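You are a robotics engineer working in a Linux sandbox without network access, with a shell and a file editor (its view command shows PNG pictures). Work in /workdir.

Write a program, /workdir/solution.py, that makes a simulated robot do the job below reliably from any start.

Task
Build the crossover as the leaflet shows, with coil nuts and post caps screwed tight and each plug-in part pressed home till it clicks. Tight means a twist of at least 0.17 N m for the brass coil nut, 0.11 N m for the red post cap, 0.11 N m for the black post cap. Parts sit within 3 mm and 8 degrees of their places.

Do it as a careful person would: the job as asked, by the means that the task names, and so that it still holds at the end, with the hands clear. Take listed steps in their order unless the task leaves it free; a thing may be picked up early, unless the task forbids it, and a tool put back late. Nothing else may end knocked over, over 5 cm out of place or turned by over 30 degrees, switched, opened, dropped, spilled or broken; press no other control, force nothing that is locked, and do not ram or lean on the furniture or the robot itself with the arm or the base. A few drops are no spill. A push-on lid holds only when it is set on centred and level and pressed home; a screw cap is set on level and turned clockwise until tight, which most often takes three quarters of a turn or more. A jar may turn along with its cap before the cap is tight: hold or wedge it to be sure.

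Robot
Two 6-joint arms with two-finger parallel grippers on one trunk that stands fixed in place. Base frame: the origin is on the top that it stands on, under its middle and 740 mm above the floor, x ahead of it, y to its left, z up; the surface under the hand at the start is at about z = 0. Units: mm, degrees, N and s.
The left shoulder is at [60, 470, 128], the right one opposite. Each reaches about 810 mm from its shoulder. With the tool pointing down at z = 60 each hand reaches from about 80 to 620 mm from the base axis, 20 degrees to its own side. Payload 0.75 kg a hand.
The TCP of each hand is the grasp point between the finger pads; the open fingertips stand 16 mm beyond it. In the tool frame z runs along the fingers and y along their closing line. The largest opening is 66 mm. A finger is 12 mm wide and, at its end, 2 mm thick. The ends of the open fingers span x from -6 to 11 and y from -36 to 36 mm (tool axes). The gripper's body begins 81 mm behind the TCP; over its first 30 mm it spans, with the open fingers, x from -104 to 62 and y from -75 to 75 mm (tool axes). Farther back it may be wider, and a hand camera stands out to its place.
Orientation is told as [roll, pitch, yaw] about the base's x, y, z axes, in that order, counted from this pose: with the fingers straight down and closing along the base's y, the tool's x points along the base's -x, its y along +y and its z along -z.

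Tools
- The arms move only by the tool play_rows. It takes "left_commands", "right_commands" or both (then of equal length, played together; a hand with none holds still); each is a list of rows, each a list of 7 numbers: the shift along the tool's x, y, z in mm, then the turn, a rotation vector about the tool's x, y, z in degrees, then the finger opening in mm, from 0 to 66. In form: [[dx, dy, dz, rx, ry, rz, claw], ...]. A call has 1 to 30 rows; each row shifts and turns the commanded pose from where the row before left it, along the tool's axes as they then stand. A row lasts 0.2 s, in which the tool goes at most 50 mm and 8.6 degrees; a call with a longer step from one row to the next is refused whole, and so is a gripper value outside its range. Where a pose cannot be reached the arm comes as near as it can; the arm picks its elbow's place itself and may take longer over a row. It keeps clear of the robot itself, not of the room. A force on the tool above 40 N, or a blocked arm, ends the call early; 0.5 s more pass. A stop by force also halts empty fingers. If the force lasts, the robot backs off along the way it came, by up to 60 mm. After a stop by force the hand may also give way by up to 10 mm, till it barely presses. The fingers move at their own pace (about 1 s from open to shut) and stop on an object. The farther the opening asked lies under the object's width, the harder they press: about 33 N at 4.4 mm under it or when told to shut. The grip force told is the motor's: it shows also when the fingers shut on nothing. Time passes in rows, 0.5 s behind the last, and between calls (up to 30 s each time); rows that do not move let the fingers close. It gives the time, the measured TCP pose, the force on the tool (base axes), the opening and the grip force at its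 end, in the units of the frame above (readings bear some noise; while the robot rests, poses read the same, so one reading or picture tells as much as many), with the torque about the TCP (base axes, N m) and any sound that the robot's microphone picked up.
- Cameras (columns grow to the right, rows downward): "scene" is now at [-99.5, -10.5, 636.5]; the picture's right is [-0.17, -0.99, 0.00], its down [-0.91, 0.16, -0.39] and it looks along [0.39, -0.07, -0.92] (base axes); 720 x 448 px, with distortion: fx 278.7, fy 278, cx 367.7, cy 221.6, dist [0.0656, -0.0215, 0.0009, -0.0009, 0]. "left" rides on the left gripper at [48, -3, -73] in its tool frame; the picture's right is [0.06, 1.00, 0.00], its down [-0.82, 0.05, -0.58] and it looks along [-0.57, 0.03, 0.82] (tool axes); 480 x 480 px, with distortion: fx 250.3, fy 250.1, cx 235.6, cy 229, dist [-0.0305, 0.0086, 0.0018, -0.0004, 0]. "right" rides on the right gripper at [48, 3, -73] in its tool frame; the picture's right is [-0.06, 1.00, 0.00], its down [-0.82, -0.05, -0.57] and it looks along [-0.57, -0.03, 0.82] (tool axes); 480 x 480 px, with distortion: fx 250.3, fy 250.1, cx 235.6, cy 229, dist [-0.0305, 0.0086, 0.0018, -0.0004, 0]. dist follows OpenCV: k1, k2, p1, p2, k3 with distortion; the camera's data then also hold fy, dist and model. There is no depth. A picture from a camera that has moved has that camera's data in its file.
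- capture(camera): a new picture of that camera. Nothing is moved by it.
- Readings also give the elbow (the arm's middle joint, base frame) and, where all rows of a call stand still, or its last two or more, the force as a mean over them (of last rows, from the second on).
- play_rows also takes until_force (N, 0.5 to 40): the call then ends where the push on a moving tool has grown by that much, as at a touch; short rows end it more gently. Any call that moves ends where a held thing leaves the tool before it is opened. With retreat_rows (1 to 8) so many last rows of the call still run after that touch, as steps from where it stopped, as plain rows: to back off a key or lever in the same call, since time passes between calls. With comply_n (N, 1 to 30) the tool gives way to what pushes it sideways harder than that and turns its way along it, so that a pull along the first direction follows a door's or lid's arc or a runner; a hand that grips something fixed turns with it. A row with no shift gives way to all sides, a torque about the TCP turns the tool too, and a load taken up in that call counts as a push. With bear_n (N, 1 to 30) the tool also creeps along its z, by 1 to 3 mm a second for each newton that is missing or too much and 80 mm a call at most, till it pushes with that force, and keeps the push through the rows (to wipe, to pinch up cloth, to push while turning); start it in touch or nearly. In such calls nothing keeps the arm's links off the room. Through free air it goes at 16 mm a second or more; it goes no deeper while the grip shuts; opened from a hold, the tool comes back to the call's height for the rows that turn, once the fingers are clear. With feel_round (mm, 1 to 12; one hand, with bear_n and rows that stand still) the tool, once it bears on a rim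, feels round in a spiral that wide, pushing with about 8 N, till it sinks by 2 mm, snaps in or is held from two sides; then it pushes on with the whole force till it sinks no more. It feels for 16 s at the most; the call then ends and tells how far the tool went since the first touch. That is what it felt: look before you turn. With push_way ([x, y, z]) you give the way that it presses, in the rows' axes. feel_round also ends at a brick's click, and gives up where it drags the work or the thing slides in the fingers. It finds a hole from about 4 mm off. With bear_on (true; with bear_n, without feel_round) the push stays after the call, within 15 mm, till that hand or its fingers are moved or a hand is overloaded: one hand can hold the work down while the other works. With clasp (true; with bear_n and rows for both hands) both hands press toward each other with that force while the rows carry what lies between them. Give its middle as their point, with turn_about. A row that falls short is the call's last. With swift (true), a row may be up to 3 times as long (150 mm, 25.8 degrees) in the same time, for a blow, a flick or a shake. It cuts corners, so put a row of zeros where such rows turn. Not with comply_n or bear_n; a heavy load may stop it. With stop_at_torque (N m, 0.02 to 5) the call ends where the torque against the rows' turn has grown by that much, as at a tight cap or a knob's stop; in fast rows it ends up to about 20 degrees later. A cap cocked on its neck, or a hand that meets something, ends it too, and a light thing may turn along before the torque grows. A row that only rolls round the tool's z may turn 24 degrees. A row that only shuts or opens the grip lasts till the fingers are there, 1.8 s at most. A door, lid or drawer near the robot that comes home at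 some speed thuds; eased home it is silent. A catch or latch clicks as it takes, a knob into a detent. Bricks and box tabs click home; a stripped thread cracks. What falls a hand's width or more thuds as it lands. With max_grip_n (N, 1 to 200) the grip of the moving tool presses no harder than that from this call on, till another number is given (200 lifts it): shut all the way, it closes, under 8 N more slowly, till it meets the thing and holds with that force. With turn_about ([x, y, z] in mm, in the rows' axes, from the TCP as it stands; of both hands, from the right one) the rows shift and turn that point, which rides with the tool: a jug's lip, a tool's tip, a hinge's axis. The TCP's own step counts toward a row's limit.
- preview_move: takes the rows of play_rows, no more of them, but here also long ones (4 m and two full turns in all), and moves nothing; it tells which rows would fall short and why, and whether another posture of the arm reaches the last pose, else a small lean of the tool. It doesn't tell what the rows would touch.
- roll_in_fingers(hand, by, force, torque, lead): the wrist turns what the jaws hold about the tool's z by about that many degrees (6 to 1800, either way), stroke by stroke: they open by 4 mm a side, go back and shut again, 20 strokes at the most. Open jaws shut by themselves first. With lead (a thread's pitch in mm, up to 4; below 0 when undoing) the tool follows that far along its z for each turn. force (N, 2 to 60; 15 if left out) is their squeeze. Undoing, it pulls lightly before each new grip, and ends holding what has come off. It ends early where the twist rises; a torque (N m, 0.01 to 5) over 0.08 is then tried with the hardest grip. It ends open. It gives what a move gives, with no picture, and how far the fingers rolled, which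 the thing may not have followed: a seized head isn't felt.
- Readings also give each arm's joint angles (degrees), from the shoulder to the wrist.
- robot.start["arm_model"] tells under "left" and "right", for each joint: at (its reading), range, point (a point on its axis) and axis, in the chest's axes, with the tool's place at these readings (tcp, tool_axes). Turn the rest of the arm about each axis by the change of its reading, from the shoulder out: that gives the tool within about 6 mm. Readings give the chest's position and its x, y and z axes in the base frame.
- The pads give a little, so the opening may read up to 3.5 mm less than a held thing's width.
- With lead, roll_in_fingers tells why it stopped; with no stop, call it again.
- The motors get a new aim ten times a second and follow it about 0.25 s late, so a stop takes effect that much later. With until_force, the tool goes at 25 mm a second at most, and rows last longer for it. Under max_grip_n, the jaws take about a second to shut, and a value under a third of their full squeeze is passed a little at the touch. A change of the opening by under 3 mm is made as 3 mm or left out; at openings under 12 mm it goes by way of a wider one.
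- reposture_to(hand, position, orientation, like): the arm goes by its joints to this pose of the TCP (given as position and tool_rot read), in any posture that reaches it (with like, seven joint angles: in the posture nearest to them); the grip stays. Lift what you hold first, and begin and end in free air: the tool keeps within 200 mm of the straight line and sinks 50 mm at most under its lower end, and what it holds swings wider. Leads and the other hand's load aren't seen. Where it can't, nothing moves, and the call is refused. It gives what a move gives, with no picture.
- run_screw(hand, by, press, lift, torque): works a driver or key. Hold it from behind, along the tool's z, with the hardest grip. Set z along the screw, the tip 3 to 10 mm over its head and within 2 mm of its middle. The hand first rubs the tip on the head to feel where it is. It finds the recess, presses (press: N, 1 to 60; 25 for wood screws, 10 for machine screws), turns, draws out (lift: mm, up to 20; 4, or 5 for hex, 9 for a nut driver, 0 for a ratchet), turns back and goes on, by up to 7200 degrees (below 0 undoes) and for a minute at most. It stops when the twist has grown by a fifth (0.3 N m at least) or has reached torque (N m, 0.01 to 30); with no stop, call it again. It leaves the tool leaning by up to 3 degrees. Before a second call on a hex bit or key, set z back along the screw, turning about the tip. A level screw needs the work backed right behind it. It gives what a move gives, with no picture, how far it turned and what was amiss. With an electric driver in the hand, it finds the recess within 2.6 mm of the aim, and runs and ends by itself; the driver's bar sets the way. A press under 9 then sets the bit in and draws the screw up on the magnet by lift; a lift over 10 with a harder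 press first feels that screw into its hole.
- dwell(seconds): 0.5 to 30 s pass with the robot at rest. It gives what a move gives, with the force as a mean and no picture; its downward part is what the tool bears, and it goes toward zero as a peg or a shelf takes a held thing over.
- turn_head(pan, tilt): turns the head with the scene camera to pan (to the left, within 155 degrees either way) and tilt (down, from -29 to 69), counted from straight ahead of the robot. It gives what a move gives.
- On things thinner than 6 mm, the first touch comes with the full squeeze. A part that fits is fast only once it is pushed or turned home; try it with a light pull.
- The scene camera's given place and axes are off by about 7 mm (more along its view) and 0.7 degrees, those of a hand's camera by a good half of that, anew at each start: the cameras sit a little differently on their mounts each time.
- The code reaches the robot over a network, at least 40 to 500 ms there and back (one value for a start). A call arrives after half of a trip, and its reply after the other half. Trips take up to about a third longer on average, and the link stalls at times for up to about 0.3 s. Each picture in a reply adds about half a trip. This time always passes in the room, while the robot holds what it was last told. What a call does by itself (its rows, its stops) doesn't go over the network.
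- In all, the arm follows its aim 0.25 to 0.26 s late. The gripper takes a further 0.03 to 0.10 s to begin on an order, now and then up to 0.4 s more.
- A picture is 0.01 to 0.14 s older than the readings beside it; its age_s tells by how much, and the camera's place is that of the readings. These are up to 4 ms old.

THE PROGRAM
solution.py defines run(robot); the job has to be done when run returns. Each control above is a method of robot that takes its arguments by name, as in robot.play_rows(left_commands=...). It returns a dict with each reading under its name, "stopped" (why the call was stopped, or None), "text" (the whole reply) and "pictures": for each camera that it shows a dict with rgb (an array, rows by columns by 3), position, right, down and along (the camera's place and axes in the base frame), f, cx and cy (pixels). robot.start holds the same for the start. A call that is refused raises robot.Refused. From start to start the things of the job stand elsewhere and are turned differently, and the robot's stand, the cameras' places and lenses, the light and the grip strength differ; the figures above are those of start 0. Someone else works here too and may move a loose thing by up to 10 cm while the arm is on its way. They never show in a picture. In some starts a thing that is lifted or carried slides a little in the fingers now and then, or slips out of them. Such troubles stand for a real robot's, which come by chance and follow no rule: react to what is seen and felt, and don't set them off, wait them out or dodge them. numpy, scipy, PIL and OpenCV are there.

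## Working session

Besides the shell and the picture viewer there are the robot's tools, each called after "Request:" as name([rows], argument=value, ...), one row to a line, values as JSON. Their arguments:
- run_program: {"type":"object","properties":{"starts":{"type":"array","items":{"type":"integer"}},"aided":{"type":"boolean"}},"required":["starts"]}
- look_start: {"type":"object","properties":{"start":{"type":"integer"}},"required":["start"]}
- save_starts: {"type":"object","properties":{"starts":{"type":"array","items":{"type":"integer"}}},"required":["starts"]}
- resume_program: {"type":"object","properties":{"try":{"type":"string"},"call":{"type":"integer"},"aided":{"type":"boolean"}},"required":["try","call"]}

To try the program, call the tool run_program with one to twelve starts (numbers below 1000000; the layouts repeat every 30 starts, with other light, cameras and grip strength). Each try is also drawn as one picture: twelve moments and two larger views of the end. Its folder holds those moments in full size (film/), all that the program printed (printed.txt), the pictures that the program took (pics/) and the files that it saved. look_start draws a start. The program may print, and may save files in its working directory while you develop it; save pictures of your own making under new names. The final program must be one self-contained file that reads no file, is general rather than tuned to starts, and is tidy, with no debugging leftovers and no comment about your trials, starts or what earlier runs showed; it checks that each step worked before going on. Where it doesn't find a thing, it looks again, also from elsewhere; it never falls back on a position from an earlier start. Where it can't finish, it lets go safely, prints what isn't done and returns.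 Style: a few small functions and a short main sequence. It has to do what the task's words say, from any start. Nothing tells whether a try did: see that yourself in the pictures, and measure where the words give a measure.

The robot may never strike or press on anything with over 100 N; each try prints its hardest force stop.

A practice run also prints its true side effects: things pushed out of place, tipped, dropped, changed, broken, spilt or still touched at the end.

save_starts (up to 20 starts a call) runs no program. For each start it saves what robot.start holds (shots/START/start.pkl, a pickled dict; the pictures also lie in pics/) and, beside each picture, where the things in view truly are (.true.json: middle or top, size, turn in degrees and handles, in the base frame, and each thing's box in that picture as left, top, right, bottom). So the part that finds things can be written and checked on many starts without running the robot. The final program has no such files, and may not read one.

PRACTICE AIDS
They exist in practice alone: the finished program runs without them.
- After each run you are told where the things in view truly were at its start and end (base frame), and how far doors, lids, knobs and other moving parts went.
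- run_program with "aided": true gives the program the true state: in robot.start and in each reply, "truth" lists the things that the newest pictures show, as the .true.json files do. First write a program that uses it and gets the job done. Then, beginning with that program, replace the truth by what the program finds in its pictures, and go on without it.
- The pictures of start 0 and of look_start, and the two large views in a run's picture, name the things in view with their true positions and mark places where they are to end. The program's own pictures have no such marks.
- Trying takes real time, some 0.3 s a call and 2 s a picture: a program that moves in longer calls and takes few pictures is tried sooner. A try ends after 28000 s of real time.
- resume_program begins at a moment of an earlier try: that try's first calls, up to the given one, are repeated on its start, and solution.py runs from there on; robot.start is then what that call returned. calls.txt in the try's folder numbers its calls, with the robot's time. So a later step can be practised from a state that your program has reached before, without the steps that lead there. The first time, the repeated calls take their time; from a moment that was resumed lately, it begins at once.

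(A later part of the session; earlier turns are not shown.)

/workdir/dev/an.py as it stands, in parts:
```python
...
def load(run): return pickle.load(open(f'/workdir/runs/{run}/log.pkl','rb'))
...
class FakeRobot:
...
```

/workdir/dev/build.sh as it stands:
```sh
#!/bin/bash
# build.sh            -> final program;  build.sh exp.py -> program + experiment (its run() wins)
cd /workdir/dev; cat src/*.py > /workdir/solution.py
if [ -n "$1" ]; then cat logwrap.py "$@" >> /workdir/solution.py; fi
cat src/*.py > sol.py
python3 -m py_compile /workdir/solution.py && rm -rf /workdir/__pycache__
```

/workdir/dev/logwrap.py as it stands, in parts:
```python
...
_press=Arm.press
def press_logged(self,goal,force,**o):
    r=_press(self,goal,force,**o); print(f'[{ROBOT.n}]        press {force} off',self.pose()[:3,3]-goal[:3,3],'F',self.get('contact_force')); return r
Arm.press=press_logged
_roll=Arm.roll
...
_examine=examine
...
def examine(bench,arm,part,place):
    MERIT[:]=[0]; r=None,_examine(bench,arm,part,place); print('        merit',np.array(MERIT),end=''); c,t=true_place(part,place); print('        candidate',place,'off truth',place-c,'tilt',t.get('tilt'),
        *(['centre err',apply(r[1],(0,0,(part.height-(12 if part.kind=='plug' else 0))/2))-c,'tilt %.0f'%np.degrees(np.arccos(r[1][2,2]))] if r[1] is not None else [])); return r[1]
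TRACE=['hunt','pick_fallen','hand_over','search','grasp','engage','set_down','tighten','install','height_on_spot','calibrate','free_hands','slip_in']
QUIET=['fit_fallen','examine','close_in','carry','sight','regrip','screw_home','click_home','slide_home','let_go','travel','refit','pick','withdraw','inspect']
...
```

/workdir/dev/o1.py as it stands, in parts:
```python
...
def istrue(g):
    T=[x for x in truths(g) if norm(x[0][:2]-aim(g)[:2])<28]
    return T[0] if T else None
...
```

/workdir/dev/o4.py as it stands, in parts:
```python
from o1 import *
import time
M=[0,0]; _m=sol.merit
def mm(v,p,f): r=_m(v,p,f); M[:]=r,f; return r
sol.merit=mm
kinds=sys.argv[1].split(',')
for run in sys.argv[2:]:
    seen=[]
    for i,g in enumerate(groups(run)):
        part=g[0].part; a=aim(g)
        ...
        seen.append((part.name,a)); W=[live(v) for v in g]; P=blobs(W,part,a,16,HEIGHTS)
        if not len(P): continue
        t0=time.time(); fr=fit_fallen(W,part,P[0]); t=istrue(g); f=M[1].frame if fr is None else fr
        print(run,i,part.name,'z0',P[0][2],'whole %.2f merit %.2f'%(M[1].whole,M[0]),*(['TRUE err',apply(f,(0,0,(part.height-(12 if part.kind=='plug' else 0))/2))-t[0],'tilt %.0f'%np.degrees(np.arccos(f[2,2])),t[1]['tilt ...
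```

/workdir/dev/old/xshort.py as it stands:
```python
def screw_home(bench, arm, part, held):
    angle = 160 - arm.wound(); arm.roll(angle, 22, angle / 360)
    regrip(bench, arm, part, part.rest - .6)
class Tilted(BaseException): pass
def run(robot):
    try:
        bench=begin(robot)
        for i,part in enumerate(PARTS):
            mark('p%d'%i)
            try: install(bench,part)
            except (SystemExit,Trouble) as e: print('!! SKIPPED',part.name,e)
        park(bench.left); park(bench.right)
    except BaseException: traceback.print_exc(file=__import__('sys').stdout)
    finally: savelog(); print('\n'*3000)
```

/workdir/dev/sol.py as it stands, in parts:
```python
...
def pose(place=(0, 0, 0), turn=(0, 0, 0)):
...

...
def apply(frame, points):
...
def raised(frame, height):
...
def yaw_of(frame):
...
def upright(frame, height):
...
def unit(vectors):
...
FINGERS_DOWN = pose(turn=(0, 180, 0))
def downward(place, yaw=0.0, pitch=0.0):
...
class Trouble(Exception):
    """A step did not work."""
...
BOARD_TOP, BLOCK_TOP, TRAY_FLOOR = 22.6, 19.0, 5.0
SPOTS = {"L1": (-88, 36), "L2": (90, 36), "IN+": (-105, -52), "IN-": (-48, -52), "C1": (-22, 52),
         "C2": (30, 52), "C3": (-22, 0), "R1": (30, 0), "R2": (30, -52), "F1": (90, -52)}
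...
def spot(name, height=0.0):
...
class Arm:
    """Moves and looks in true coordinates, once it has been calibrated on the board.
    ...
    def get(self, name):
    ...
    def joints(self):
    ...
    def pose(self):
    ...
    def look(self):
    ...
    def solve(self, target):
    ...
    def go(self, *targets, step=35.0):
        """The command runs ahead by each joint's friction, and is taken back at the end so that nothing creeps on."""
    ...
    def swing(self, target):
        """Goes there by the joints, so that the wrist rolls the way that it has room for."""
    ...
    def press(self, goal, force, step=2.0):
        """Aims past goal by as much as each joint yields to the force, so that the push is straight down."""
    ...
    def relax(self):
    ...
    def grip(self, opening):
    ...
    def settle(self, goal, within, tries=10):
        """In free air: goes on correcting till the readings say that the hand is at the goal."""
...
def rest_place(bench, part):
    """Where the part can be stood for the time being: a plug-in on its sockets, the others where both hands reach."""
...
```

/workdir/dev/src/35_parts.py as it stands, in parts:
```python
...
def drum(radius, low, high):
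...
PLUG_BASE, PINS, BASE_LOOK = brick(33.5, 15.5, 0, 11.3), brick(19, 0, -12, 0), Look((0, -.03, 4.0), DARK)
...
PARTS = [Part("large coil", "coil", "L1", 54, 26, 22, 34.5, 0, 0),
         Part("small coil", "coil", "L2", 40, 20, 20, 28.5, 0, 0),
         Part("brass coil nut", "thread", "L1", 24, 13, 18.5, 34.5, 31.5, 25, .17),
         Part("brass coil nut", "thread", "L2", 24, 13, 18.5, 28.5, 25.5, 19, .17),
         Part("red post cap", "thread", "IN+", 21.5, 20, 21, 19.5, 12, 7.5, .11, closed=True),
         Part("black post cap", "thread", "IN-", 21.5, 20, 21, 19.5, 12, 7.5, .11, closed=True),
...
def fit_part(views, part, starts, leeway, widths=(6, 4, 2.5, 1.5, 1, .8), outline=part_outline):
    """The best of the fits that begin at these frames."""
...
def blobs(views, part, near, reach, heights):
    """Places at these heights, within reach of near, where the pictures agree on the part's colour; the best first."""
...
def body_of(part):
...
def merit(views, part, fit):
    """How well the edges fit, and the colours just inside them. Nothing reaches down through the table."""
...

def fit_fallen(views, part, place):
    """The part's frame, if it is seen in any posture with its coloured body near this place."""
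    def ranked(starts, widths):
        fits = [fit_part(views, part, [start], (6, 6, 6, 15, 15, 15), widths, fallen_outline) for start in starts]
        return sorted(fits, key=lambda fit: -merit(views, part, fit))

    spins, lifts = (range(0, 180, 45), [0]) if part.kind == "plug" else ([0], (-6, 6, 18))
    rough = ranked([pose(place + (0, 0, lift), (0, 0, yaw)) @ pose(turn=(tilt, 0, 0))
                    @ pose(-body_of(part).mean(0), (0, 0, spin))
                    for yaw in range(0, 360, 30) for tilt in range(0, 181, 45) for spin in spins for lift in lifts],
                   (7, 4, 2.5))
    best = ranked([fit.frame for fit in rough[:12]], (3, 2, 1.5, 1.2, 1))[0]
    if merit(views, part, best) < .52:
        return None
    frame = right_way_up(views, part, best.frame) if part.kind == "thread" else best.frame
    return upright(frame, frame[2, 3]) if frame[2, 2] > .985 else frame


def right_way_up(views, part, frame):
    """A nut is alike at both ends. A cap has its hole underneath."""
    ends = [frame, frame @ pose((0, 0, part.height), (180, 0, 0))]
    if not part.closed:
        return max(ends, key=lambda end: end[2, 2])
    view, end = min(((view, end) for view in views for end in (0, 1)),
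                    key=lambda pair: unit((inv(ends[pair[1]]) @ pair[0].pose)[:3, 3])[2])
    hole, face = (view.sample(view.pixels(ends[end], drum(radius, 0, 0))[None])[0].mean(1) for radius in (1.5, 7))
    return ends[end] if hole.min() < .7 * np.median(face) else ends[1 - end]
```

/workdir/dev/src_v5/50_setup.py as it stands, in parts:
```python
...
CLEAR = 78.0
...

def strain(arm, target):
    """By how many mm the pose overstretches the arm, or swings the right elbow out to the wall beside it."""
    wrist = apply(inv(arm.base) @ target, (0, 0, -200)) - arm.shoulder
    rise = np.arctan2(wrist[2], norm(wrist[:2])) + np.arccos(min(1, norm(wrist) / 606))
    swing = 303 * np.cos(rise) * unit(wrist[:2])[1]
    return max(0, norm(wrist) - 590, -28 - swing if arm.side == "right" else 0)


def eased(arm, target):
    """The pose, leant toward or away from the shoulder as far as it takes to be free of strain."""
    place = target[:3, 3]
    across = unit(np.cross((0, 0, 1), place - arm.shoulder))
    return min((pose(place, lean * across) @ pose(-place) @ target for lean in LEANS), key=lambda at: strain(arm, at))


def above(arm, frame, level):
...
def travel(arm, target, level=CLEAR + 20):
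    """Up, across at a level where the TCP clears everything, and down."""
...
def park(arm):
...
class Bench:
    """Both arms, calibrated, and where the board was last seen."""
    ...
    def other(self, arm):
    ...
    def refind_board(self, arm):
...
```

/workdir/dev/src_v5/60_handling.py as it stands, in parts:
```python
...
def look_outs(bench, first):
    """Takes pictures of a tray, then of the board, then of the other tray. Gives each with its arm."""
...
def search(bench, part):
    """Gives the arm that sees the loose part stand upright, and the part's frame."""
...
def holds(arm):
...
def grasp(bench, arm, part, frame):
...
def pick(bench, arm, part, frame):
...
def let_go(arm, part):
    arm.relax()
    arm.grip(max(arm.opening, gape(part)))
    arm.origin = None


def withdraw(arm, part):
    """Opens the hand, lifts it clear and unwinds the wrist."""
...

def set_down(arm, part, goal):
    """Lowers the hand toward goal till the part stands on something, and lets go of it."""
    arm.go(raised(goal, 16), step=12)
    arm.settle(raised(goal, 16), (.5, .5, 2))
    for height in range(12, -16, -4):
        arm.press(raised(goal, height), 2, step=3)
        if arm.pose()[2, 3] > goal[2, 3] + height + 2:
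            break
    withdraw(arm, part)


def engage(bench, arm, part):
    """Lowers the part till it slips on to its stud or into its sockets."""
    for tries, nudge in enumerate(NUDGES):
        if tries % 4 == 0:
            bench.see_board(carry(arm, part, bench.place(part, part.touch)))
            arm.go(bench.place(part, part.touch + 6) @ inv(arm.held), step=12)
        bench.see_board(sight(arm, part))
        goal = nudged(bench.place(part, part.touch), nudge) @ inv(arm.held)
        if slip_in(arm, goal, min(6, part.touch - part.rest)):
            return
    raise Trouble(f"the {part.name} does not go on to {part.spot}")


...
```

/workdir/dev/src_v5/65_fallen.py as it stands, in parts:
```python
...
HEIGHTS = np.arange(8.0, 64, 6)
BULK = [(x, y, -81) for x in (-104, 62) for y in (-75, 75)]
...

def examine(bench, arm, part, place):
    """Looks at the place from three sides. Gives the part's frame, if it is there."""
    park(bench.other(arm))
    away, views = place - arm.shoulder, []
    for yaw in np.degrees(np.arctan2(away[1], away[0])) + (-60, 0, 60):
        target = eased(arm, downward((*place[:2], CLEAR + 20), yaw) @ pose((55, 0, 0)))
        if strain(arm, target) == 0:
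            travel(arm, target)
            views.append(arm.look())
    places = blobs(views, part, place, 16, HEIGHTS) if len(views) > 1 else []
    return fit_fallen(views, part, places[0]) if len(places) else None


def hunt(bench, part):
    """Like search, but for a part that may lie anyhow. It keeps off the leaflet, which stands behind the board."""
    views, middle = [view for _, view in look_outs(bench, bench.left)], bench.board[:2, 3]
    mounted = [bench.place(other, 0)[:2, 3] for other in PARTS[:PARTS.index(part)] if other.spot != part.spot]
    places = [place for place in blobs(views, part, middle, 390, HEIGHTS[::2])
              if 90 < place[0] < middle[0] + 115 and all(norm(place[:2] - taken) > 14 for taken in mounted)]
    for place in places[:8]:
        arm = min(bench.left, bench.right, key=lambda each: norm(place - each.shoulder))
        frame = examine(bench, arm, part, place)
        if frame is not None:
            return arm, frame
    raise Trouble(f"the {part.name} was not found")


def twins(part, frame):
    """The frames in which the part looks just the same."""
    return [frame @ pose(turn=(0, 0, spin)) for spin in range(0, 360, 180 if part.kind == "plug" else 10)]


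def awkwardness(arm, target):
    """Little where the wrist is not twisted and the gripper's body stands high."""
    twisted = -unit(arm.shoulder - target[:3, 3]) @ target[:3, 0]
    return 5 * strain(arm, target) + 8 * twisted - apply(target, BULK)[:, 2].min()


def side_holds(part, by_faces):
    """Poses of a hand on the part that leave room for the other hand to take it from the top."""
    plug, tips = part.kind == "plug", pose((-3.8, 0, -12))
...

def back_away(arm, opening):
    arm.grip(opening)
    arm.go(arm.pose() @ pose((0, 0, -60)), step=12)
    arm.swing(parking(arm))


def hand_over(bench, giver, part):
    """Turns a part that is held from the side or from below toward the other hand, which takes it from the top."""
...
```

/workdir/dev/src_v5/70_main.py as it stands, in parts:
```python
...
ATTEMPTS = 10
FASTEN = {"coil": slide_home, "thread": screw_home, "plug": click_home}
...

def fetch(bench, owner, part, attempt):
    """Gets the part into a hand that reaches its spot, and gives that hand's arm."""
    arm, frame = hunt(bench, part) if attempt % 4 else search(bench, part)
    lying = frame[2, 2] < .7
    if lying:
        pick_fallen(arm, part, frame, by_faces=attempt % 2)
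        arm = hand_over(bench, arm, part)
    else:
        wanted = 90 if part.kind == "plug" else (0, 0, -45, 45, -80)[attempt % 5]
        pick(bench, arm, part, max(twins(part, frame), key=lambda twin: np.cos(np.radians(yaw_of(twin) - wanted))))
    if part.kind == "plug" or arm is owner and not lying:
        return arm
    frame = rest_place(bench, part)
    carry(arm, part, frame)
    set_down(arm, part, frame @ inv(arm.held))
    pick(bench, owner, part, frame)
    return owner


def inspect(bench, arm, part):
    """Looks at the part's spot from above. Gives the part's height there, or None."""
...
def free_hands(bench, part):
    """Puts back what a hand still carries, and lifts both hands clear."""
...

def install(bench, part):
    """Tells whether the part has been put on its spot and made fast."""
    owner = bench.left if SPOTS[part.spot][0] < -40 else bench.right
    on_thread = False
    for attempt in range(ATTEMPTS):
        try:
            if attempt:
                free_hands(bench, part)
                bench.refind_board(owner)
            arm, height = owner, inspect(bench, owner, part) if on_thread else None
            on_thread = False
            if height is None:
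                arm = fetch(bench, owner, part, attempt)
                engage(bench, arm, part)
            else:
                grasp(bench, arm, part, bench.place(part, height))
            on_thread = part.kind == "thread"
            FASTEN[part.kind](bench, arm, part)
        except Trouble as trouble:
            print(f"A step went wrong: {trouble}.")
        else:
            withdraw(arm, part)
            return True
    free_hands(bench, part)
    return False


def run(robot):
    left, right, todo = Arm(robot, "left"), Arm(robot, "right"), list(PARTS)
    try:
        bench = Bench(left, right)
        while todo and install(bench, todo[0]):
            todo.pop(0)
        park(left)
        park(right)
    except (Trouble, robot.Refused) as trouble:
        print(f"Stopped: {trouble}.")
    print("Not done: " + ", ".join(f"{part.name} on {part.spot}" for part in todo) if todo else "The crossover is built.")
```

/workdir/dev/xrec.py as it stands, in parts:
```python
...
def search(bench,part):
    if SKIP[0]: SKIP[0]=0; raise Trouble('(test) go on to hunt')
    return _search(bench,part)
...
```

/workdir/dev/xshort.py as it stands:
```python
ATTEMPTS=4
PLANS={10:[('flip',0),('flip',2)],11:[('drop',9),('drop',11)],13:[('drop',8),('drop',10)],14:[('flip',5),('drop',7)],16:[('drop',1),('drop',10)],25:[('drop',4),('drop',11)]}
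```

```bash
cd /workdir/dev; python3 - <<'E'
def sub(p,old,new):
    s=open(p).read(); assert s.count(old)==1,(p,old,s.count(old)); open(p,'w').write(s.replace(old,new))
def between(p,a,b,new):
    s=open(p).read(); i=s.index(a); j=s.index(b,i) if b else len(s); open(p,'w').write(s[:i]+new+s[j:])
between('src/35_parts.py','def fit_fallen','def right_way_up','''def fit_fallen(views, part, place):
    """The merit and frame of the best fit of the part in any posture, with its coloured body near this place."""
    spins, lifts = (range(0, 180, 45), [0]) if part.kind == "plug" else ([0], (-6, 6, 18))
    frames = [pose(place + (0, 0, lift), (0, 0, yaw)) @ pose(turn=(tilt, 0, 0))
              @ pose(-body_of(part).mean(0), (0, 0, spin))
              for yaw in range(0, 360, 30) for tilt in range(0, 181, 45) for spin in spins for lift in lifts]
    for widths, keep in [((7, 4, 2.5), 16), ((5, 3, 2, 1.5), 6), ((3, 2, 1.5, 1.2, 1), 1)]:
        fits = [fit_part(views, part, [frame], (6, 6, 6, 15, 15, 15), widths, fallen_outline) for frame in frames]
        fits.sort(key=lambda fit: -merit(views, part, fit))
        frames = [fit.frame for fit in fits[:keep]]
    frame = right_way_up(views, part, frames[0]) if part.kind == "thread" else frames[0]
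    return merit(views, part, fits[0]), upright(frame, frame[2, 3]) if frame[2, 2] > .985 else frame


''')
between('src/50_setup.py','def strain','def eased','''def strain(arm, target):
    """By about how many mm the pose overstretches the arm, overbends its wrist, swings it against the trunk,
    or takes the right elbow out to the wall beside it."""
    target = inv(arm.base) @ target
    wrist = apply(target, (0, 0, -200)) - arm.shoulder
    rise = np.arctan2(wrist[2], norm(wrist[:2])) + np.arccos(min(1, norm(wrist) / 606))
    elbow = 303 * np.r_[np.cos(rise) * unit(wrist[:2]), np.sin(rise)]
    bend = np.degrees(np.arccos(unit(wrist - elbow) @ target[:3, 2])) - arm.offsets[4]
    wall = -28 - elbow[1] if arm.side == "right" else 0
    return max(0, norm(wrist) - 590, 3 * (bend - 123), .245 * abs(wrist[1]) - wrist[0], wall)


''')
between('src/60_handling.py','def set_down','def engage','''def creep(arm, start, goal):
    """Feels its way down from start to goal. Gives by how many mm something made it stop short."""
    arm.go(start, step=12)
    arm.settle(start, (.5, .5, 2))
    way = goal[:3, 3] - start[:3, 3]
    for gone in np.arange(4, norm(way) + 1, 4):
        arm.press(pose(gone * unit(way)) @ start, 2, step=3)
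        left = (goal[:3, 3] - arm.pose()[:3, 3]) @ unit(way)
        if left > norm(way) - gone + 2:
            break
    return left


def set_down(arm, part, goal):
    """Lowers the hand toward goal till the part stands on something, and lets go of it."""
    creep(arm, raised(goal, 16), raised(goal, -12))
    withdraw(arm, part)


''')
between('src/65_fallen.py','def examine','def back_away','''def examine(bench, arm, part, place):
    """Looks at the place from three sides. Gives how well the part fits there, and its frame."""
    park(bench.other(arm))
    away = place - arm.shoulder
    targets = [eased(arm, downward((*place[:2], CLEAR + 20), yaw) @ pose((55, 0, 0)))
               for yaw in np.degrees(np.arctan2(away[1], away[0])) + (-60, 0, 60, -30, 30)]
    views = []
    for target in [target for target in targets if strain(arm, target) == 0][:3]:
        travel(arm, target)
        views.append(arm.look())
    places = blobs(views, part, place, 16, HEIGHTS) if len(views) > 1 else []
    return fit_fallen(views, part, places[0]) if len(places) else (0.0, None)


def hunt(bench, part):
    """Like search, but for a part that may lie anyhow. It keeps off the leaflet, which stands behind the board."""
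    views, middle = [view for _, view in look_outs(bench, bench.left)], bench.board[:2, 3]
    mounted = [bench.place(other, 0)[:2, 3] for other in PARTS[:PARTS.index(part)] if other.spot != part.spot]
    places = [place for place in blobs(views, part, middle, 390, HEIGHTS[::2])
              if 90 < place[0] < middle[0] + 115 and all(norm(place[:2] - taken) > 14 for taken in mounted)]
    found, best = None, .46
    for place in places[:10]:
        arm = min(bench.left, bench.right, key=lambda each: norm(place - each.shoulder))
        score, frame = examine(bench, arm, part, place)
        if score > best:
            found, best = (arm, frame), score
        if best > .56:
            break
    if found is None:
        raise Trouble(f"the {part.name} was not found")
    return found


def twins(part, frame):
    """The frames in which the part looks just the same."""
    return [frame @ pose(turn=(0, 0, spin)) for spin in range(0, 360, 180 if part.kind == "plug" else 10)]


def headroom(target):
    """How high the gripper's body stands."""
    return apply(target, BULK)[:, 2].min()


def awkwardness(arm, target):
    return 8 * unit(target[:3, 3] - arm.shoulder) @ target[:3, 0] - headroom(target)


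def feasible(arm, target):
    return strain(arm, target) < 3 and headroom(target) > 45 and np.cos(np.radians(arm.solve(target)[5])) > -.95


def side_holds(part, endwise):
    """Poses of a hand on a lying part: across it, or endwise, with a finger on its top and one underneath."""
    plug, tips = part.kind == "plug", pose((-3.8, 0, -12))
    if endwise:
        return [pose((0, 0, part.height / 2 - 6 * plug), (90, 0, 0)) @ downward((0, 0, 0), yaw, lean) @ tips
                for yaw in (0, 180) for lean in (-30, -15, 0, 15, 30)]
    middle = PLUG_BASE[:, 2].mean() if plug else part.height / 2
    across = [pose((0, 0, middle), (turn, 0, 0)) @ downward((0, 0, 0), yaw) @ tips
              for turn in range(90, 181, 15) for yaw in (90, -90)]
    return across + [pose((14.5, 0, middle), (0, 90, 0)) @ FINGERS_DOWN @ tips] * plug


def pick_fallen(arm, part, frame, endwise):
    """Picks up a lying part. Tells whether there was room for it."""
    pairs = [(twin, hold) for twin in twins(part, frame) for hold in side_holds(part, endwise)]
    pairs.sort(key=lambda pair: awkwardness(arm, pair[0] @ pair[1]))
    frame, hold = next((pair for pair in pairs if feasible(arm, pair[0] @ pair[1])), (None, None))
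    if frame is None:
        return False
    solid = np.vstack([body_of(part), PLUG_BASE, PINS]) if part.kind == "plug" else drum(part.width / 2, 0, part.height)
    arm.opening = min(66, np.ptp(apply(inv(hold), solid)[:, 1]) + 10)
    goal, start = frame @ hold, frame @ hold @ pose((0, 0, -60))
    arm.swing(above(arm, start, CLEAR + 30))
    room = creep(arm, start, goal) < 4
    if room:
        arm.grip(0)
        arm.origin, arm.held = arm.pose(), inv(arm.pose()) @ frame
    arm.relax()
    arm.go(raised(arm.pose(), 18), step=5)
    arm.go(above(arm, arm.pose(), CLEAR + 80))
    if room and not holds(arm):
        raise Trouble(f"the {part.name} is not in the fingers")
    return room


def lay_aside(bench, arm, part):
    """Lays a plug-in down where there is room: in the emptied left tray, or on the last spot to be filled."""
    place = apply(bench.board, (-262, 0, TRAY_FLOOR - BOARD_TOP) if arm is bench.left else spot(PARTS[-1].spot))
    goal = eased(arm, downward(place + (0, 0, 20), -90 * arm.sign))
    arm.swing(above(arm, goal, CLEAR + 50))
    creep(arm, raised(goal, 24), raised(goal, -12))
    back_away(arm, 66)


def recover(bench, arm, part, frame, endwise_first):
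    """Gets a lying part into the other hand, held from the top."""
    for endwise in (endwise_first, not endwise_first):
        if pick_fallen(arm, part, frame, endwise):
            if not (endwise and part.kind == "plug"):
                return hand_over(bench, arm, part)
            lay_aside(bench, arm, part)
            break
    raise Trouble(f"there was no room to take the {part.name} where it lay")


''')
sub('src/65_fallen.py','''    arm.grip(opening)
    arm.go(arm.pose() @ pose((0, 0, -60)), step=12)
''','''    arm.relax()
    arm.grip(opening)
    arm.origin = None
    arm.go(arm.pose() @ pose((0, 0, -80)), step=12)
''')
between('src/70_main.py','def fetch','    if part.kind == "plug" or arm is owner','''def fetch(bench, owner, part, attempt):
    """Gets the part into a hand that reaches its spot, and gives that hand's arm. Each attempt goes a bit differently."""
    arm, frame = hunt(bench, part) if attempt % 4 else search(bench, part)
    lying = frame[2, 2] < .7
    if lying:
        arm = recover(bench, arm, part, frame, attempt % 4 == 3 if part.kind == "plug" else attempt % 2 == 1)
    else:
        yaw = 90 if part.kind == "plug" else (0, 0, -45, 45, -80)[attempt % 5]
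        pick(bench, arm, part, min(twins(part, frame),
                                   key=lambda twin: 10 * abs(twin[2, 1]) - np.cos(np.radians(yaw_of(twin) - yaw))))
''')
between('src/70_main.py','def install',None,'''def install(bench, part):
    """Puts the part on its spot and makes it fast."""
    owner = bench.left if SPOTS[part.spot][0] < -40 else bench.right
    on_thread = False
    for attempt in range(ATTEMPTS):
        try:
            if attempt:
                free_hands(bench, part)
                bench.refind_board(owner)
            arm, height = owner, inspect(bench, owner, part) if on_thread else None
            on_thread = False
            if height is None:
                arm = fetch(bench, owner, part, attempt)
                engage(bench, arm, part)
            else:
                grasp(bench, arm, part, bench.place(part, height))
            on_thread = part.kind == "thread"
            FASTEN[part.kind](bench, arm, part)
            return carefully(withdraw, arm, part)
        except Trouble as trouble:
            print(f"A step went wrong: {trouble}.")
    carefully(free_hands, bench, part)
    raise Trouble(f"the {part.name} could not be fitted")


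def carefully(step, *arguments):
    """For steps that the job can do without."""
    try:
        step(*arguments)
    except Trouble as trouble:
        print(f"A step went wrong: {trouble}.")


def run(robot):
    arms, todo = (Arm(robot, "left"), Arm(robot, "right")), list(PARTS)
    try:
        bench = Bench(*arms)
        while todo:
            install(bench, todo[0])
            todo.pop(0)
        print("The crossover is built.")
    except (Trouble, robot.Refused) as trouble:
        print(f"Stopped: {trouble}. Not done: " + ", ".join(f"{part.name} on {part.spot}" for part in todo))
    for arm in arms:
        carefully(park, arm)
''')
sub('logwrap.py',"    MERIT[:]=[0]; r=None,_examine(bench,arm,part,place);","    MERIT[:]=[0]; r=_examine(bench,arm,part,place); MERIT[0]=r[0];")
sub('logwrap.py',"np.arccos(r[1][2,2]))] if r[1] is not None else [])); return r[1]","np.arccos(min(1,r[1][2,2])))] if r[0]>.46 else [])); return r")
sub('logwrap.py',"TRACE=['hunt',","TRACE=['hunt','creep','lay_aside',")
sub('logwrap.py',"    r=_press(self,goal,force,**o); print(","    r=_press(self,goal,force,**o)\n    if STAGE[-1]!='creep': print(")
sub('logwrap.py',"self.get('contact_force')); return r","self.get('contact_force'))\n    return r")
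sub('o4.py',"fr=fit_fallen(W,part,P[0]); t=istrue(g); f=M[1].frame if fr is None else fr","m,f=fit_fallen(W,part,P[0]); t=istrue(g)")
sub('o4.py',"np.arccos(f[2,2])","np.arccos(min(1,f[2,2]))")
E
./build.sh xnone.py; python3 lint.py; cat > o3.py <<'E'
from ds import *
import os
r=FakeRobot(0); r.start['pictures']
for run in ['031_start85','031_start76','031_start74','031_start87','028_start52','028_start33','033_start134']:
    L=load(run); M=[e for e in L if e['kind']=='mark'][0]
    for s,d in zip(('left','right'),M['arms']):
        a=Arm.__new__(Arm); a.__dict__.update(d); worst=(0,); errs=[]
        for e in L:
            if 'reply' in e and s+'_joint angles' in e['reply'] and e['n']>30:
                a.reading=e['reply']; t=a.pose(); x=strain(a,t)
                T=inv(a.base)@t; wrist=apply(T,(0,0,-200))-a.shoulder; rise=np.arctan2(wrist[2],norm(wrist[:2]))+np.arccos(min(1,norm(wrist)/606)); elbow=303*np.r_[np.cos(rise)*unit(wrist[:2]),np.sin(rise)]
                errs.append(np.degrees(np.arccos(unit(wrist-elbow)@T[:3,2]))-a.offsets[4]-a.joints()[4])
                if x>worst[0]: worst=(round(x,1),e['n'],e['stage'][-30:],round(norm(wrist)-590),round(.245*abs(wrist[1])-wrist[0]))
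        print(run,s,'bend err',np.percentile(errs,[0,50,100]),worst)
E
python3 o3.py
```

```text
unused {'run'}
long [271, 617, 1183] 1264 lines
031_start85 left bend err [0.44 0.75 1.59] (0,)
031_start85 right bend err [-0.09  0.68  1.29] (0,)
031_start76 left bend err [0.14 0.66 1.19] (0,)
031_start76 right bend err [-0.09  0.68  0.96] (0,)
031_start74 left bend err [0.2  0.71 1.04] (0,)
031_start74 right bend err [0.01 0.74 1.15] (0,)
031_start87 left bend err [0.34 0.65 1.23] (0,)
031_start87 right bend err [0.11 0.77 1.36] (np.float64(3.0), 206, 'pick/grasp/travel', -247, -163)
028_start52 left bend err [0.08 0.75 1.03] (0,)
028_start52 right bend err [0.14 0.76 1.49] (np.float64(1.4), 946, 'pick/grasp', -338, -159)
028_start33 left bend err [0.27 0.75 1.31] (0,)
028_start33 right bend err [0.08 0.65 1.36] (0,)
033_start134 left bend err [-0.36  0.47  1.04] (0,)
033_start134 right bend err [-0.43  0.73  1.18] (0,)
```

```bash
cd /workdir/dev; python3 - <<'E'
s=open('xrec.py').read()
s=s.replace("""    if SKIP[0]: SKIP[0]=0; raise""","""    if SKIP[0] and 'nut' in part.name: SKIP[0]=0; return bench.left,rest_place(bench,part)
    if SKIP[0]: SKIP[0]=0; raise""")
open('xrec.py','w').write(s)
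E
sed -i 's/^ATTEMPTS=4/ATTEMPTS=5/' xshort.py; sed -i "s/14:\[('flip',5),('drop',7)\]/14:[('drop',0),('drop',2),('drop',6)]/" xshort.py; cat xshort.py; ./build.sh xrec.py xshort.py
```

```text
ATTEMPTS=5
PLANS={10:[('flip',0),('flip',2)],11:[('drop',9),('drop',11)],13:[('drop',8),('drop',10)],14:[('drop',0),('drop',2),('drop',6)],16:[('drop',1),('drop',10)],25:[('drop',4),('drop',11)]}
```

Request:
run_program(starts=[130,131,133,134,136,145], aided=true)

```text
start 130: the program ran to its end; ended at 592 s after 256 calls; force stops 0; side effects: none; picture: runs/035_start130/film.png
truly, at the start (base frame, mm): large coil middle [367.0, 339.0, 18.0], turned -90.0 degrees; small coil middle [367.0, 251.0, 15.0], turned -90.0 degrees; brass coil nut middle [295.0, 337.0, 12.0], turned -90.0 degrees; brass coil nut middle [295.0, 257.0, 12.0], turned -90.0 degrees; blue plug-in capacitor middle [339.0, -288.0, 37.0], turned -93.0 degrees; red capacitor middle [215.0, -281.0, 32.0], turned -93.0 degrees; yellow capacitor middle [277.0, -285.0, 27.0], turned -93.0 degrees; white resistor middle [343.0, -208.0, 25.0], turned -93.0 degrees; green resistor middle [219.0, -201.0, 24.0], turned -93.0 degrees; orange fuse middle [281.0, -205.0, 27.0], turned -93.0 degrees; red post cap middle [235.0, 257.0, 15.0], turned -90.0 degrees; black post cap middle [235.0, 337.0, 15.0], turned -90.0 degrees; crossover leaflet middle [551.0, 108.0, 133.0], turned -91.0 degrees; blue parts tray middle [307.0, 297.0, 7.0], turned -90.0 degrees; crossover board middle [290.0, 25.0, 29.0], turned -90.0 degrees; grey parts tray middle [279.0, -245.0, 10.0], turned -93.0 degrees
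truly, at the end (base frame, mm): large coil middle [326.0, 113.0, 35.0], turned -133.0 degrees; small coil middle [367.0, 251.0, 15.0], turned -90.0 degrees; brass coil nut middle [350.0, 289.0, 12.0], turned -81.0 degrees; brass coil nut middle [295.0, 257.0, 12.0], turned -90.0 degrees; blue plug-in capacitor middle [339.0, -288.0, 37.0], turned -93.0 degrees; red capacitor middle [215.0, -281.0, 32.0], turned -93.0 degrees; yellow capacitor middle [277.0, -285.0, 27.0], turned -93.0 degrees; white resistor middle [343.0, -208.0, 25.0], turned -93.0 degrees; green resistor middle [219.0, -201.0, 24.0], turned -93.0 degrees; orange fuse middle [281.0, -205.0, 27.0], turned -93.0 degrees; red post cap middle [235.0, 257.0, 15.0], turned -90.0 degrees; black post cap middle [235.0, 337.0, 15.0], turned -90.0 degrees; blue parts tray middle [307.0, 297.0, 7.0], turned -90.0 degrees; grey parts tray middle [279.0, -245.0, 10.0], turned -93.0 degrees; red grille cloth middle [386.0, 507.0, 21.0], its own corners [[403.0, 596.0, 1.0], [467.0, 500.0, 1.0], [287.0, 453.0, 1.0], [317.0, 501.0, 37.0]], 23% lying open; crossover board middle [290.0, 25.0, 29.0], turned -90.0 degrees

start 131: the program ran to its end; ended at 653 s after 370 calls; force stops 0; side effects: none; picture: runs/035_start131/film.png
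truly, at the start (base frame, mm): large coil middle [355.0, 312.0, 18.0], turned -95.0 degrees; small coil middle [347.0, 224.0, 15.0], turned -95.0 degrees; brass coil nut middle [283.0, 316.0, 12.0], turned -95.0 degrees; brass coil nut middle [276.0, 237.0, 12.0], turned -95.0 degrees; blue plug-in capacitor middle [356.0, -285.0, 37.0], turned -94.0 degrees; red capacitor middle [232.0, -276.0, 32.0], turned -94.0 degrees; yellow capacitor middle [294.0, -281.0, 27.0], turned -94.0 degrees; white resistor middle [362.0, -205.0, 25.0], turned -94.0 degrees; green resistor middle [238.0, -196.0, 24.0], turned -94.0 degrees; orange fuse middle [300.0, -201.0, 27.0], turned -94.0 degrees; red post cap middle [216.0, 242.0, 15.0], turned -95.0 degrees; black post cap middle [223.0, 322.0, 15.0], turned -95.0 degrees; crossover board middle [290.0, 25.0, 29.0], turned -90.0 degrees; crossover leaflet middle [556.0, 70.0, 133.0], turned -87.0 degrees; blue parts tray middle [291.0, 275.0, 7.0], turned -95.0 degrees; grey parts tray middle [297.0, -241.0, 10.0], turned -94.0 degrees
truly, at the end (base frame, mm): large coil middle [355.0, 312.0, 18.0], turned -95.0 degrees; small coil middle [347.0, 224.0, 15.0], turned -95.0 degrees; brass coil nut middle [283.0, 316.0, 12.0], turned -95.0 degrees; brass coil nut middle [276.0, 237.0, 12.0], turned -95.0 degrees; blue plug-in capacitor middle [356.0, -285.0, 37.0], turned -94.0 degrees; red capacitor middle [232.0, -276.0, 32.0], turned -94.0 degrees; yellow capacitor middle [294.0, -280.0, 27.0], turned -94.0 degrees; white resistor middle [290.0, -5.0, 28.0], turned -90.0 degrees; green resistor middle [238.0, -196.0, 24.0], turned -94.0 degrees; orange fuse middle [238.0, -64.0, 30.0], turned 90.0 degrees; black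 post cap middle [223.0, 322.0, 15.0], turned -95.0 degrees; crossover board middle [290.0, 25.0, 29.0], turned -90.0 degrees; grey parts tray middle [297.0, -241.0, 10.0], turned -94.0 degrees; crossover leaflet middle [556.0, 70.0, 133.0], turned -87.0 degrees; blue parts tray middle [291.0, 275.0, 7.0], turned -95.0 degrees

start 133: the program ran to its end; ended at 788 s after 423 calls; force stops 0; side effects: none; picture: runs/035_start133/film.png
truly, at the start (base frame, mm): large coil middle [348.0, 328.0, 18.0], turned -92.0 degrees; small coil middle [345.0, 240.0, 15.0], turned -92.0 degrees; brass coil nut middle [276.0, 328.0, 12.0], turned -92.0 degrees; brass coil nut middle [273.0, 248.0, 12.0], turned -92.0 degrees; blue plug-in capacitor middle [332.0, -306.0, 37.0], turned -96.0 degrees; red capacitor middle [209.0, -293.0, 32.0], turned -96.0 degrees; yellow capacitor middle [270.0, -300.0, 27.0], turned -96.0 degrees; white resistor middle [341.0, -227.0, 25.0], turned -96.0 degrees; green resistor middle [217.0, -213.0, 24.0], turned -96.0 degrees; orange fuse middle [279.0, -220.0, 27.0], turned -96.0 degrees; red post cap middle [213.0, 250.0, 15.0], turned -92.0 degrees; black post cap middle [216.0, 330.0, 15.0], turned -92.0 degrees; crossover board middle [290.0, 25.0, 29.0], turned -90.0 degrees; blue parts tray middle [286.0, 287.0, 7.0], turned -92.0 degrees; crossover leaflet middle [547.0, 55.0, 133.0], turned -92.0 degrees; grey parts tray middle [275.0, -260.0, 10.0], turned -96.0 degrees
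truly, at the end (base frame, mm): large coil middle [348.0, 328.0, 18.0], turned -92.0 degrees; brass coil nut middle [273.0, 248.0, 12.0], turned -92.0 degrees; blue plug-in capacitor middle [332.0, -306.0, 37.0], turned -96.0 degrees; red capacitor middle [209.0, -293.0, 32.0], turned -96.0 degrees; yellow capacitor middle [290.0, 47.0, 30.0], turned 90.0 degrees; white resistor middle [341.0, -227.0, 25.0], turned -96.0 degrees; green resistor middle [238.0, -5.0, 27.0], turned -90.0 degrees; orange fuse middle [279.0, -220.0, 27.0], turned -96.0 degrees; red post cap middle [213.0, 250.0, 15.0], turned -92.0 degrees; black post cap middle [216.0, 330.0, 15.0], turned -92.0 degrees; crossover board middle [290.0, 25.0, 29.0], turned -90.0 degrees; grey parts tray middle [275.0, -260.0, 10.0], turned -96.0 degrees; crossover leaflet middle [547.0, 55.0, 133.0], turned -92.0 degrees; blue parts tray middle [286.0, 287.0, 7.0], turned -92.0 degrees

start 134: the program ran to its end; ended at 712 s after 405 calls; force stops 0; side effects: none; picture: runs/035_start134/film.png
truly, at the start (base frame, mm): large coil middle [398.0, 290.0, 18.0], turned -84.0 degrees; small coil middle [407.0, 202.0, 15.0], turned -84.0 degrees; brass coil nut middle [327.0, 280.0, 12.0], turned -84.0 degrees; brass coil nut middle [335.0, 201.0, 12.0], turned -84.0 degrees; blue plug-in capacitor middle [403.0, -346.0, 37.0], turned -94.0 degrees; red capacitor middle [279.0, -339.0, 32.0], turned -94.0 degrees; yellow capacitor middle [341.0, -343.0, 27.0], turned -94.0 degrees; white resistor middle [408.0, -267.0, 25.0], turned -94.0 degrees; green resistor middle [285.0, -259.0, 24.0], turned -94.0 degrees; orange fuse middle [346.0, -263.0, 27.0], turned -94.0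 degrees; red post cap middle [276.0, 194.0, 15.0], turned -84.0 degrees; black post cap middle [267.0, 274.0, 15.0], turned -84.0 degrees; crossover board middle [340.0, -25.0, 29.0], turned -90.0 degrees; blue parts tray middle [343.0, 242.0, 7.0], turned -84.0 degrees; grey parts tray middle [344.0, -303.0, 10.0], turned -94.0 degrees; crossover leaflet middle [602.0, -56.0, 133.0], turned -89.0 degrees
truly, at the end (base frame, mm): large coil middle [375.0, 63.0, 35.0], turned -78.0 degrees; brass coil nut middle [375.0, 63.0, 54.0], turned -98.0 degrees; blue plug-in capacitor middle [392.0, -2.0, 40.0], turned 90.0 degrees; red capacitor middle [280.0, -339.0, 32.0], turned -94.0 degrees; yellow capacitor middle [341.0, -343.0, 27.0], turned -94.0 degrees; white resistor middle [408.0, -267.0, 25.0], turned -94.0 degrees; green resistor middle [285.0, -259.0, 24.0], turned -94.0 degrees; orange fuse middle [346.0, -263.0, 27.0], turned -94.0 degrees; red post cap middle [276.0, 194.0, 15.0], turned -84.0 degrees; black post cap middle [267.0, 274.0, 15.0], turned -84.0 degrees; crossover board middle [340.0, -25.0, 29.0], turned -90.0 degrees; grey parts tray middle [344.0, -303.0, 10.0], turned -94.0 degrees; crossover leaflet middle [602.0, -56.0, 133.0], turned -89.0 degrees; blue parts tray middle [343.0, 242.0, 7.0], turned -84.0 degrees

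start 136: the program ran to its end; ended at 951 s after 485 calls; force stops 0; side effects: none; picture: runs/035_start136/film.png
truly, at the start (base frame, mm): large coil middle [400.0, 327.0, 18.0], turned -90.0 degrees; small coil middle [400.0, 239.0, 15.0], turned -90.0 degrees; brass coil nut middle [328.0, 325.0, 12.0], turned -90.0 degrees; brass coil nut middle [328.0, 245.0, 12.0], turned -90.0 degrees; blue plug-in capacitor middle [387.0, -287.0, 37.0], turned -93.0 degrees; red capacitor middle [263.0, -281.0, 32.0], turned -93.0 degrees; yellow capacitor middle [325.0, -284.0, 27.0], turned -93.0 degrees; white resistor middle [390.0, -207.0, 25.0], turned -93.0 degrees; green resistor middle [266.0, -201.0, 24.0], turned -93.0 degrees; orange fuse middle [328.0, -204.0, 27.0], turned -93.0 degrees; red post cap middle [268.0, 245.0, 15.0], turned -90.0 degrees; black post cap middle [268.0, 325.0, 15.0], turned -90.0 degrees; crossover board middle [340.0, 25.0, 29.0], turned -90.0 degrees; blue parts tray middle [340.0, 285.0, 7.0], turned -90.0 degrees; grey parts tray middle [327.0, -244.0, 10.0], turned -93.0 degrees; crossover leaflet middle [601.0, 71.0, 133.0], turned -86.0 degrees
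truly, at the end (base frame, mm): large coil middle [400.0, 327.0, 18.0], turned -90.0 degrees; small coil middle [376.0, -66.0, 32.0], turned -175.0 degrees; brass coil nut middle [328.0, 325.0, 12.0], turned -90.0 degrees; brass coil nut middle [328.0, 245.0, 12.0], turned -90.0 degrees; blue plug-in capacitor middle [387.0, -286.0, 37.0], turned -93.0 degrees; red capacitor middle [263.0, -280.0, 32.0], turned -93.0 degrees; yellow capacitor middle [325.0, -283.0, 27.0], turned -93.0 degrees; white resistor middle [391.0, -206.0, 25.0], turned -93.0 degrees; green resistor middle [317.0, -125.0, 9.0], turned 124.0 degrees; orange fuse middle [329.0, -203.0, 27.0], turned -93.0 degrees; red post cap middle [268.0, 245.0, 15.0], turned -90.0 degrees; black post cap middle [268.0, 325.0, 15.0], turned -90.0 degrees; crossover leaflet middle [602.0, 71.0, 133.0], turned -86.0 degrees; grey parts tray middle [327.0, -243.0, 10.0], turned -93.0 degrees; crossover board middle [340.0, 25.0, 29.0], turned -90.0 degrees; blue parts tray middle [340.0, 285.0, 7.0], turned -90.0 degrees

start 145: the program ran to its end; ended at 1277 s after 613 calls; force stops 0; side effects: none; picture: runs/035_start145/film.png
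truly, at the start (base frame, mm): large coil middle [319.0, 341.0, 18.0], turned -86.0 degrees; small coil middle [325.0, 253.0, 15.0], turned -86.0 degrees; brass coil nut middle [248.0, 334.0, 12.0], turned -86.0 degrees; brass coil nut middle [253.0, 254.0, 12.0], turned -86.0 degrees; blue plug-in capacitor middle [281.0, -275.0, 37.0], turned -90.0 degrees; red capacitor middle [157.0, -274.0, 32.0], turned -90.0 degrees; yellow capacitor middle [219.0, -275.0, 27.0], turned -90.0 degrees; white resistor middle [281.0, -195.0, 25.0], turned -90.0 degrees; green resistor middle [157.0, -194.0, 24.0], turned -90.0 degrees; orange fuse middle [219.0, -195.0, 27.0], turned -90.0 degrees; red post cap middle [193.0, 250.0, 15.0], turned -86.0 degrees; black post cap middle [188.0, 330.0, 15.0], turned -86.0 degrees; blue parts tray middle [262.0, 295.0, 7.0], turned -86.0 degrees; crossover board middle [240.0, 25.0, 29.0], turned -90.0 degrees; crossover leaflet middle [511.0, 28.0, 133.0], turned -90.0 degrees; grey parts tray middle [219.0, -235.0, 10.0], turned -90.0 degrees
truly, at the end (base frame, mm): large coil middle [319.0, 341.0, 18.0], turned -86.0 degrees; small coil middle [325.0, 253.0, 15.0], turned -86.0 degrees; brass coil nut middle [248.0, 334.0, 12.0], turned -86.0 degrees; brass coil nut middle [253.0, 254.0, 12.0], turned -86.0 degrees; blue plug-in capacitor middle [281.0, -275.0, 37.0], turned -90.0 degrees; red capacitor middle [157.0, -274.0, 32.0], turned -90.0 degrees; yellow capacitor middle [219.0, -275.0, 27.0], turned -90.0 degrees; white resistor middle [281.0, -195.0, 25.0], turned -90.0 degrees; green resistor middle [157.0, -194.0, 24.0], turned -90.0 degrees; orange fuse middle [187.0, -122.0, 23.0], turned 56.0 degrees; red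 post cap middle [212.0, 133.0, 32.0], turned 18.0 degrees; black post cap middle [188.0, 330.0, 15.0], turned -86.0 degrees; grey parts tray middle [219.0, -235.0, 10.0], turned -90.0 degrees; blue parts tray middle [262.0, 295.0, 7.0], turned -86.0 degrees; red grille cloth middle [336.0, 507.0, 21.0], its own corners [[353.0, 596.0, 1.0], [417.0, 500.0, 1.0], [237.0, 453.0, 1.0], [267.0, 501.0, 37.0]], 23% lying open; crossover board middle [240.0, 25.0, 29.0], turned -90.0 degrees
```

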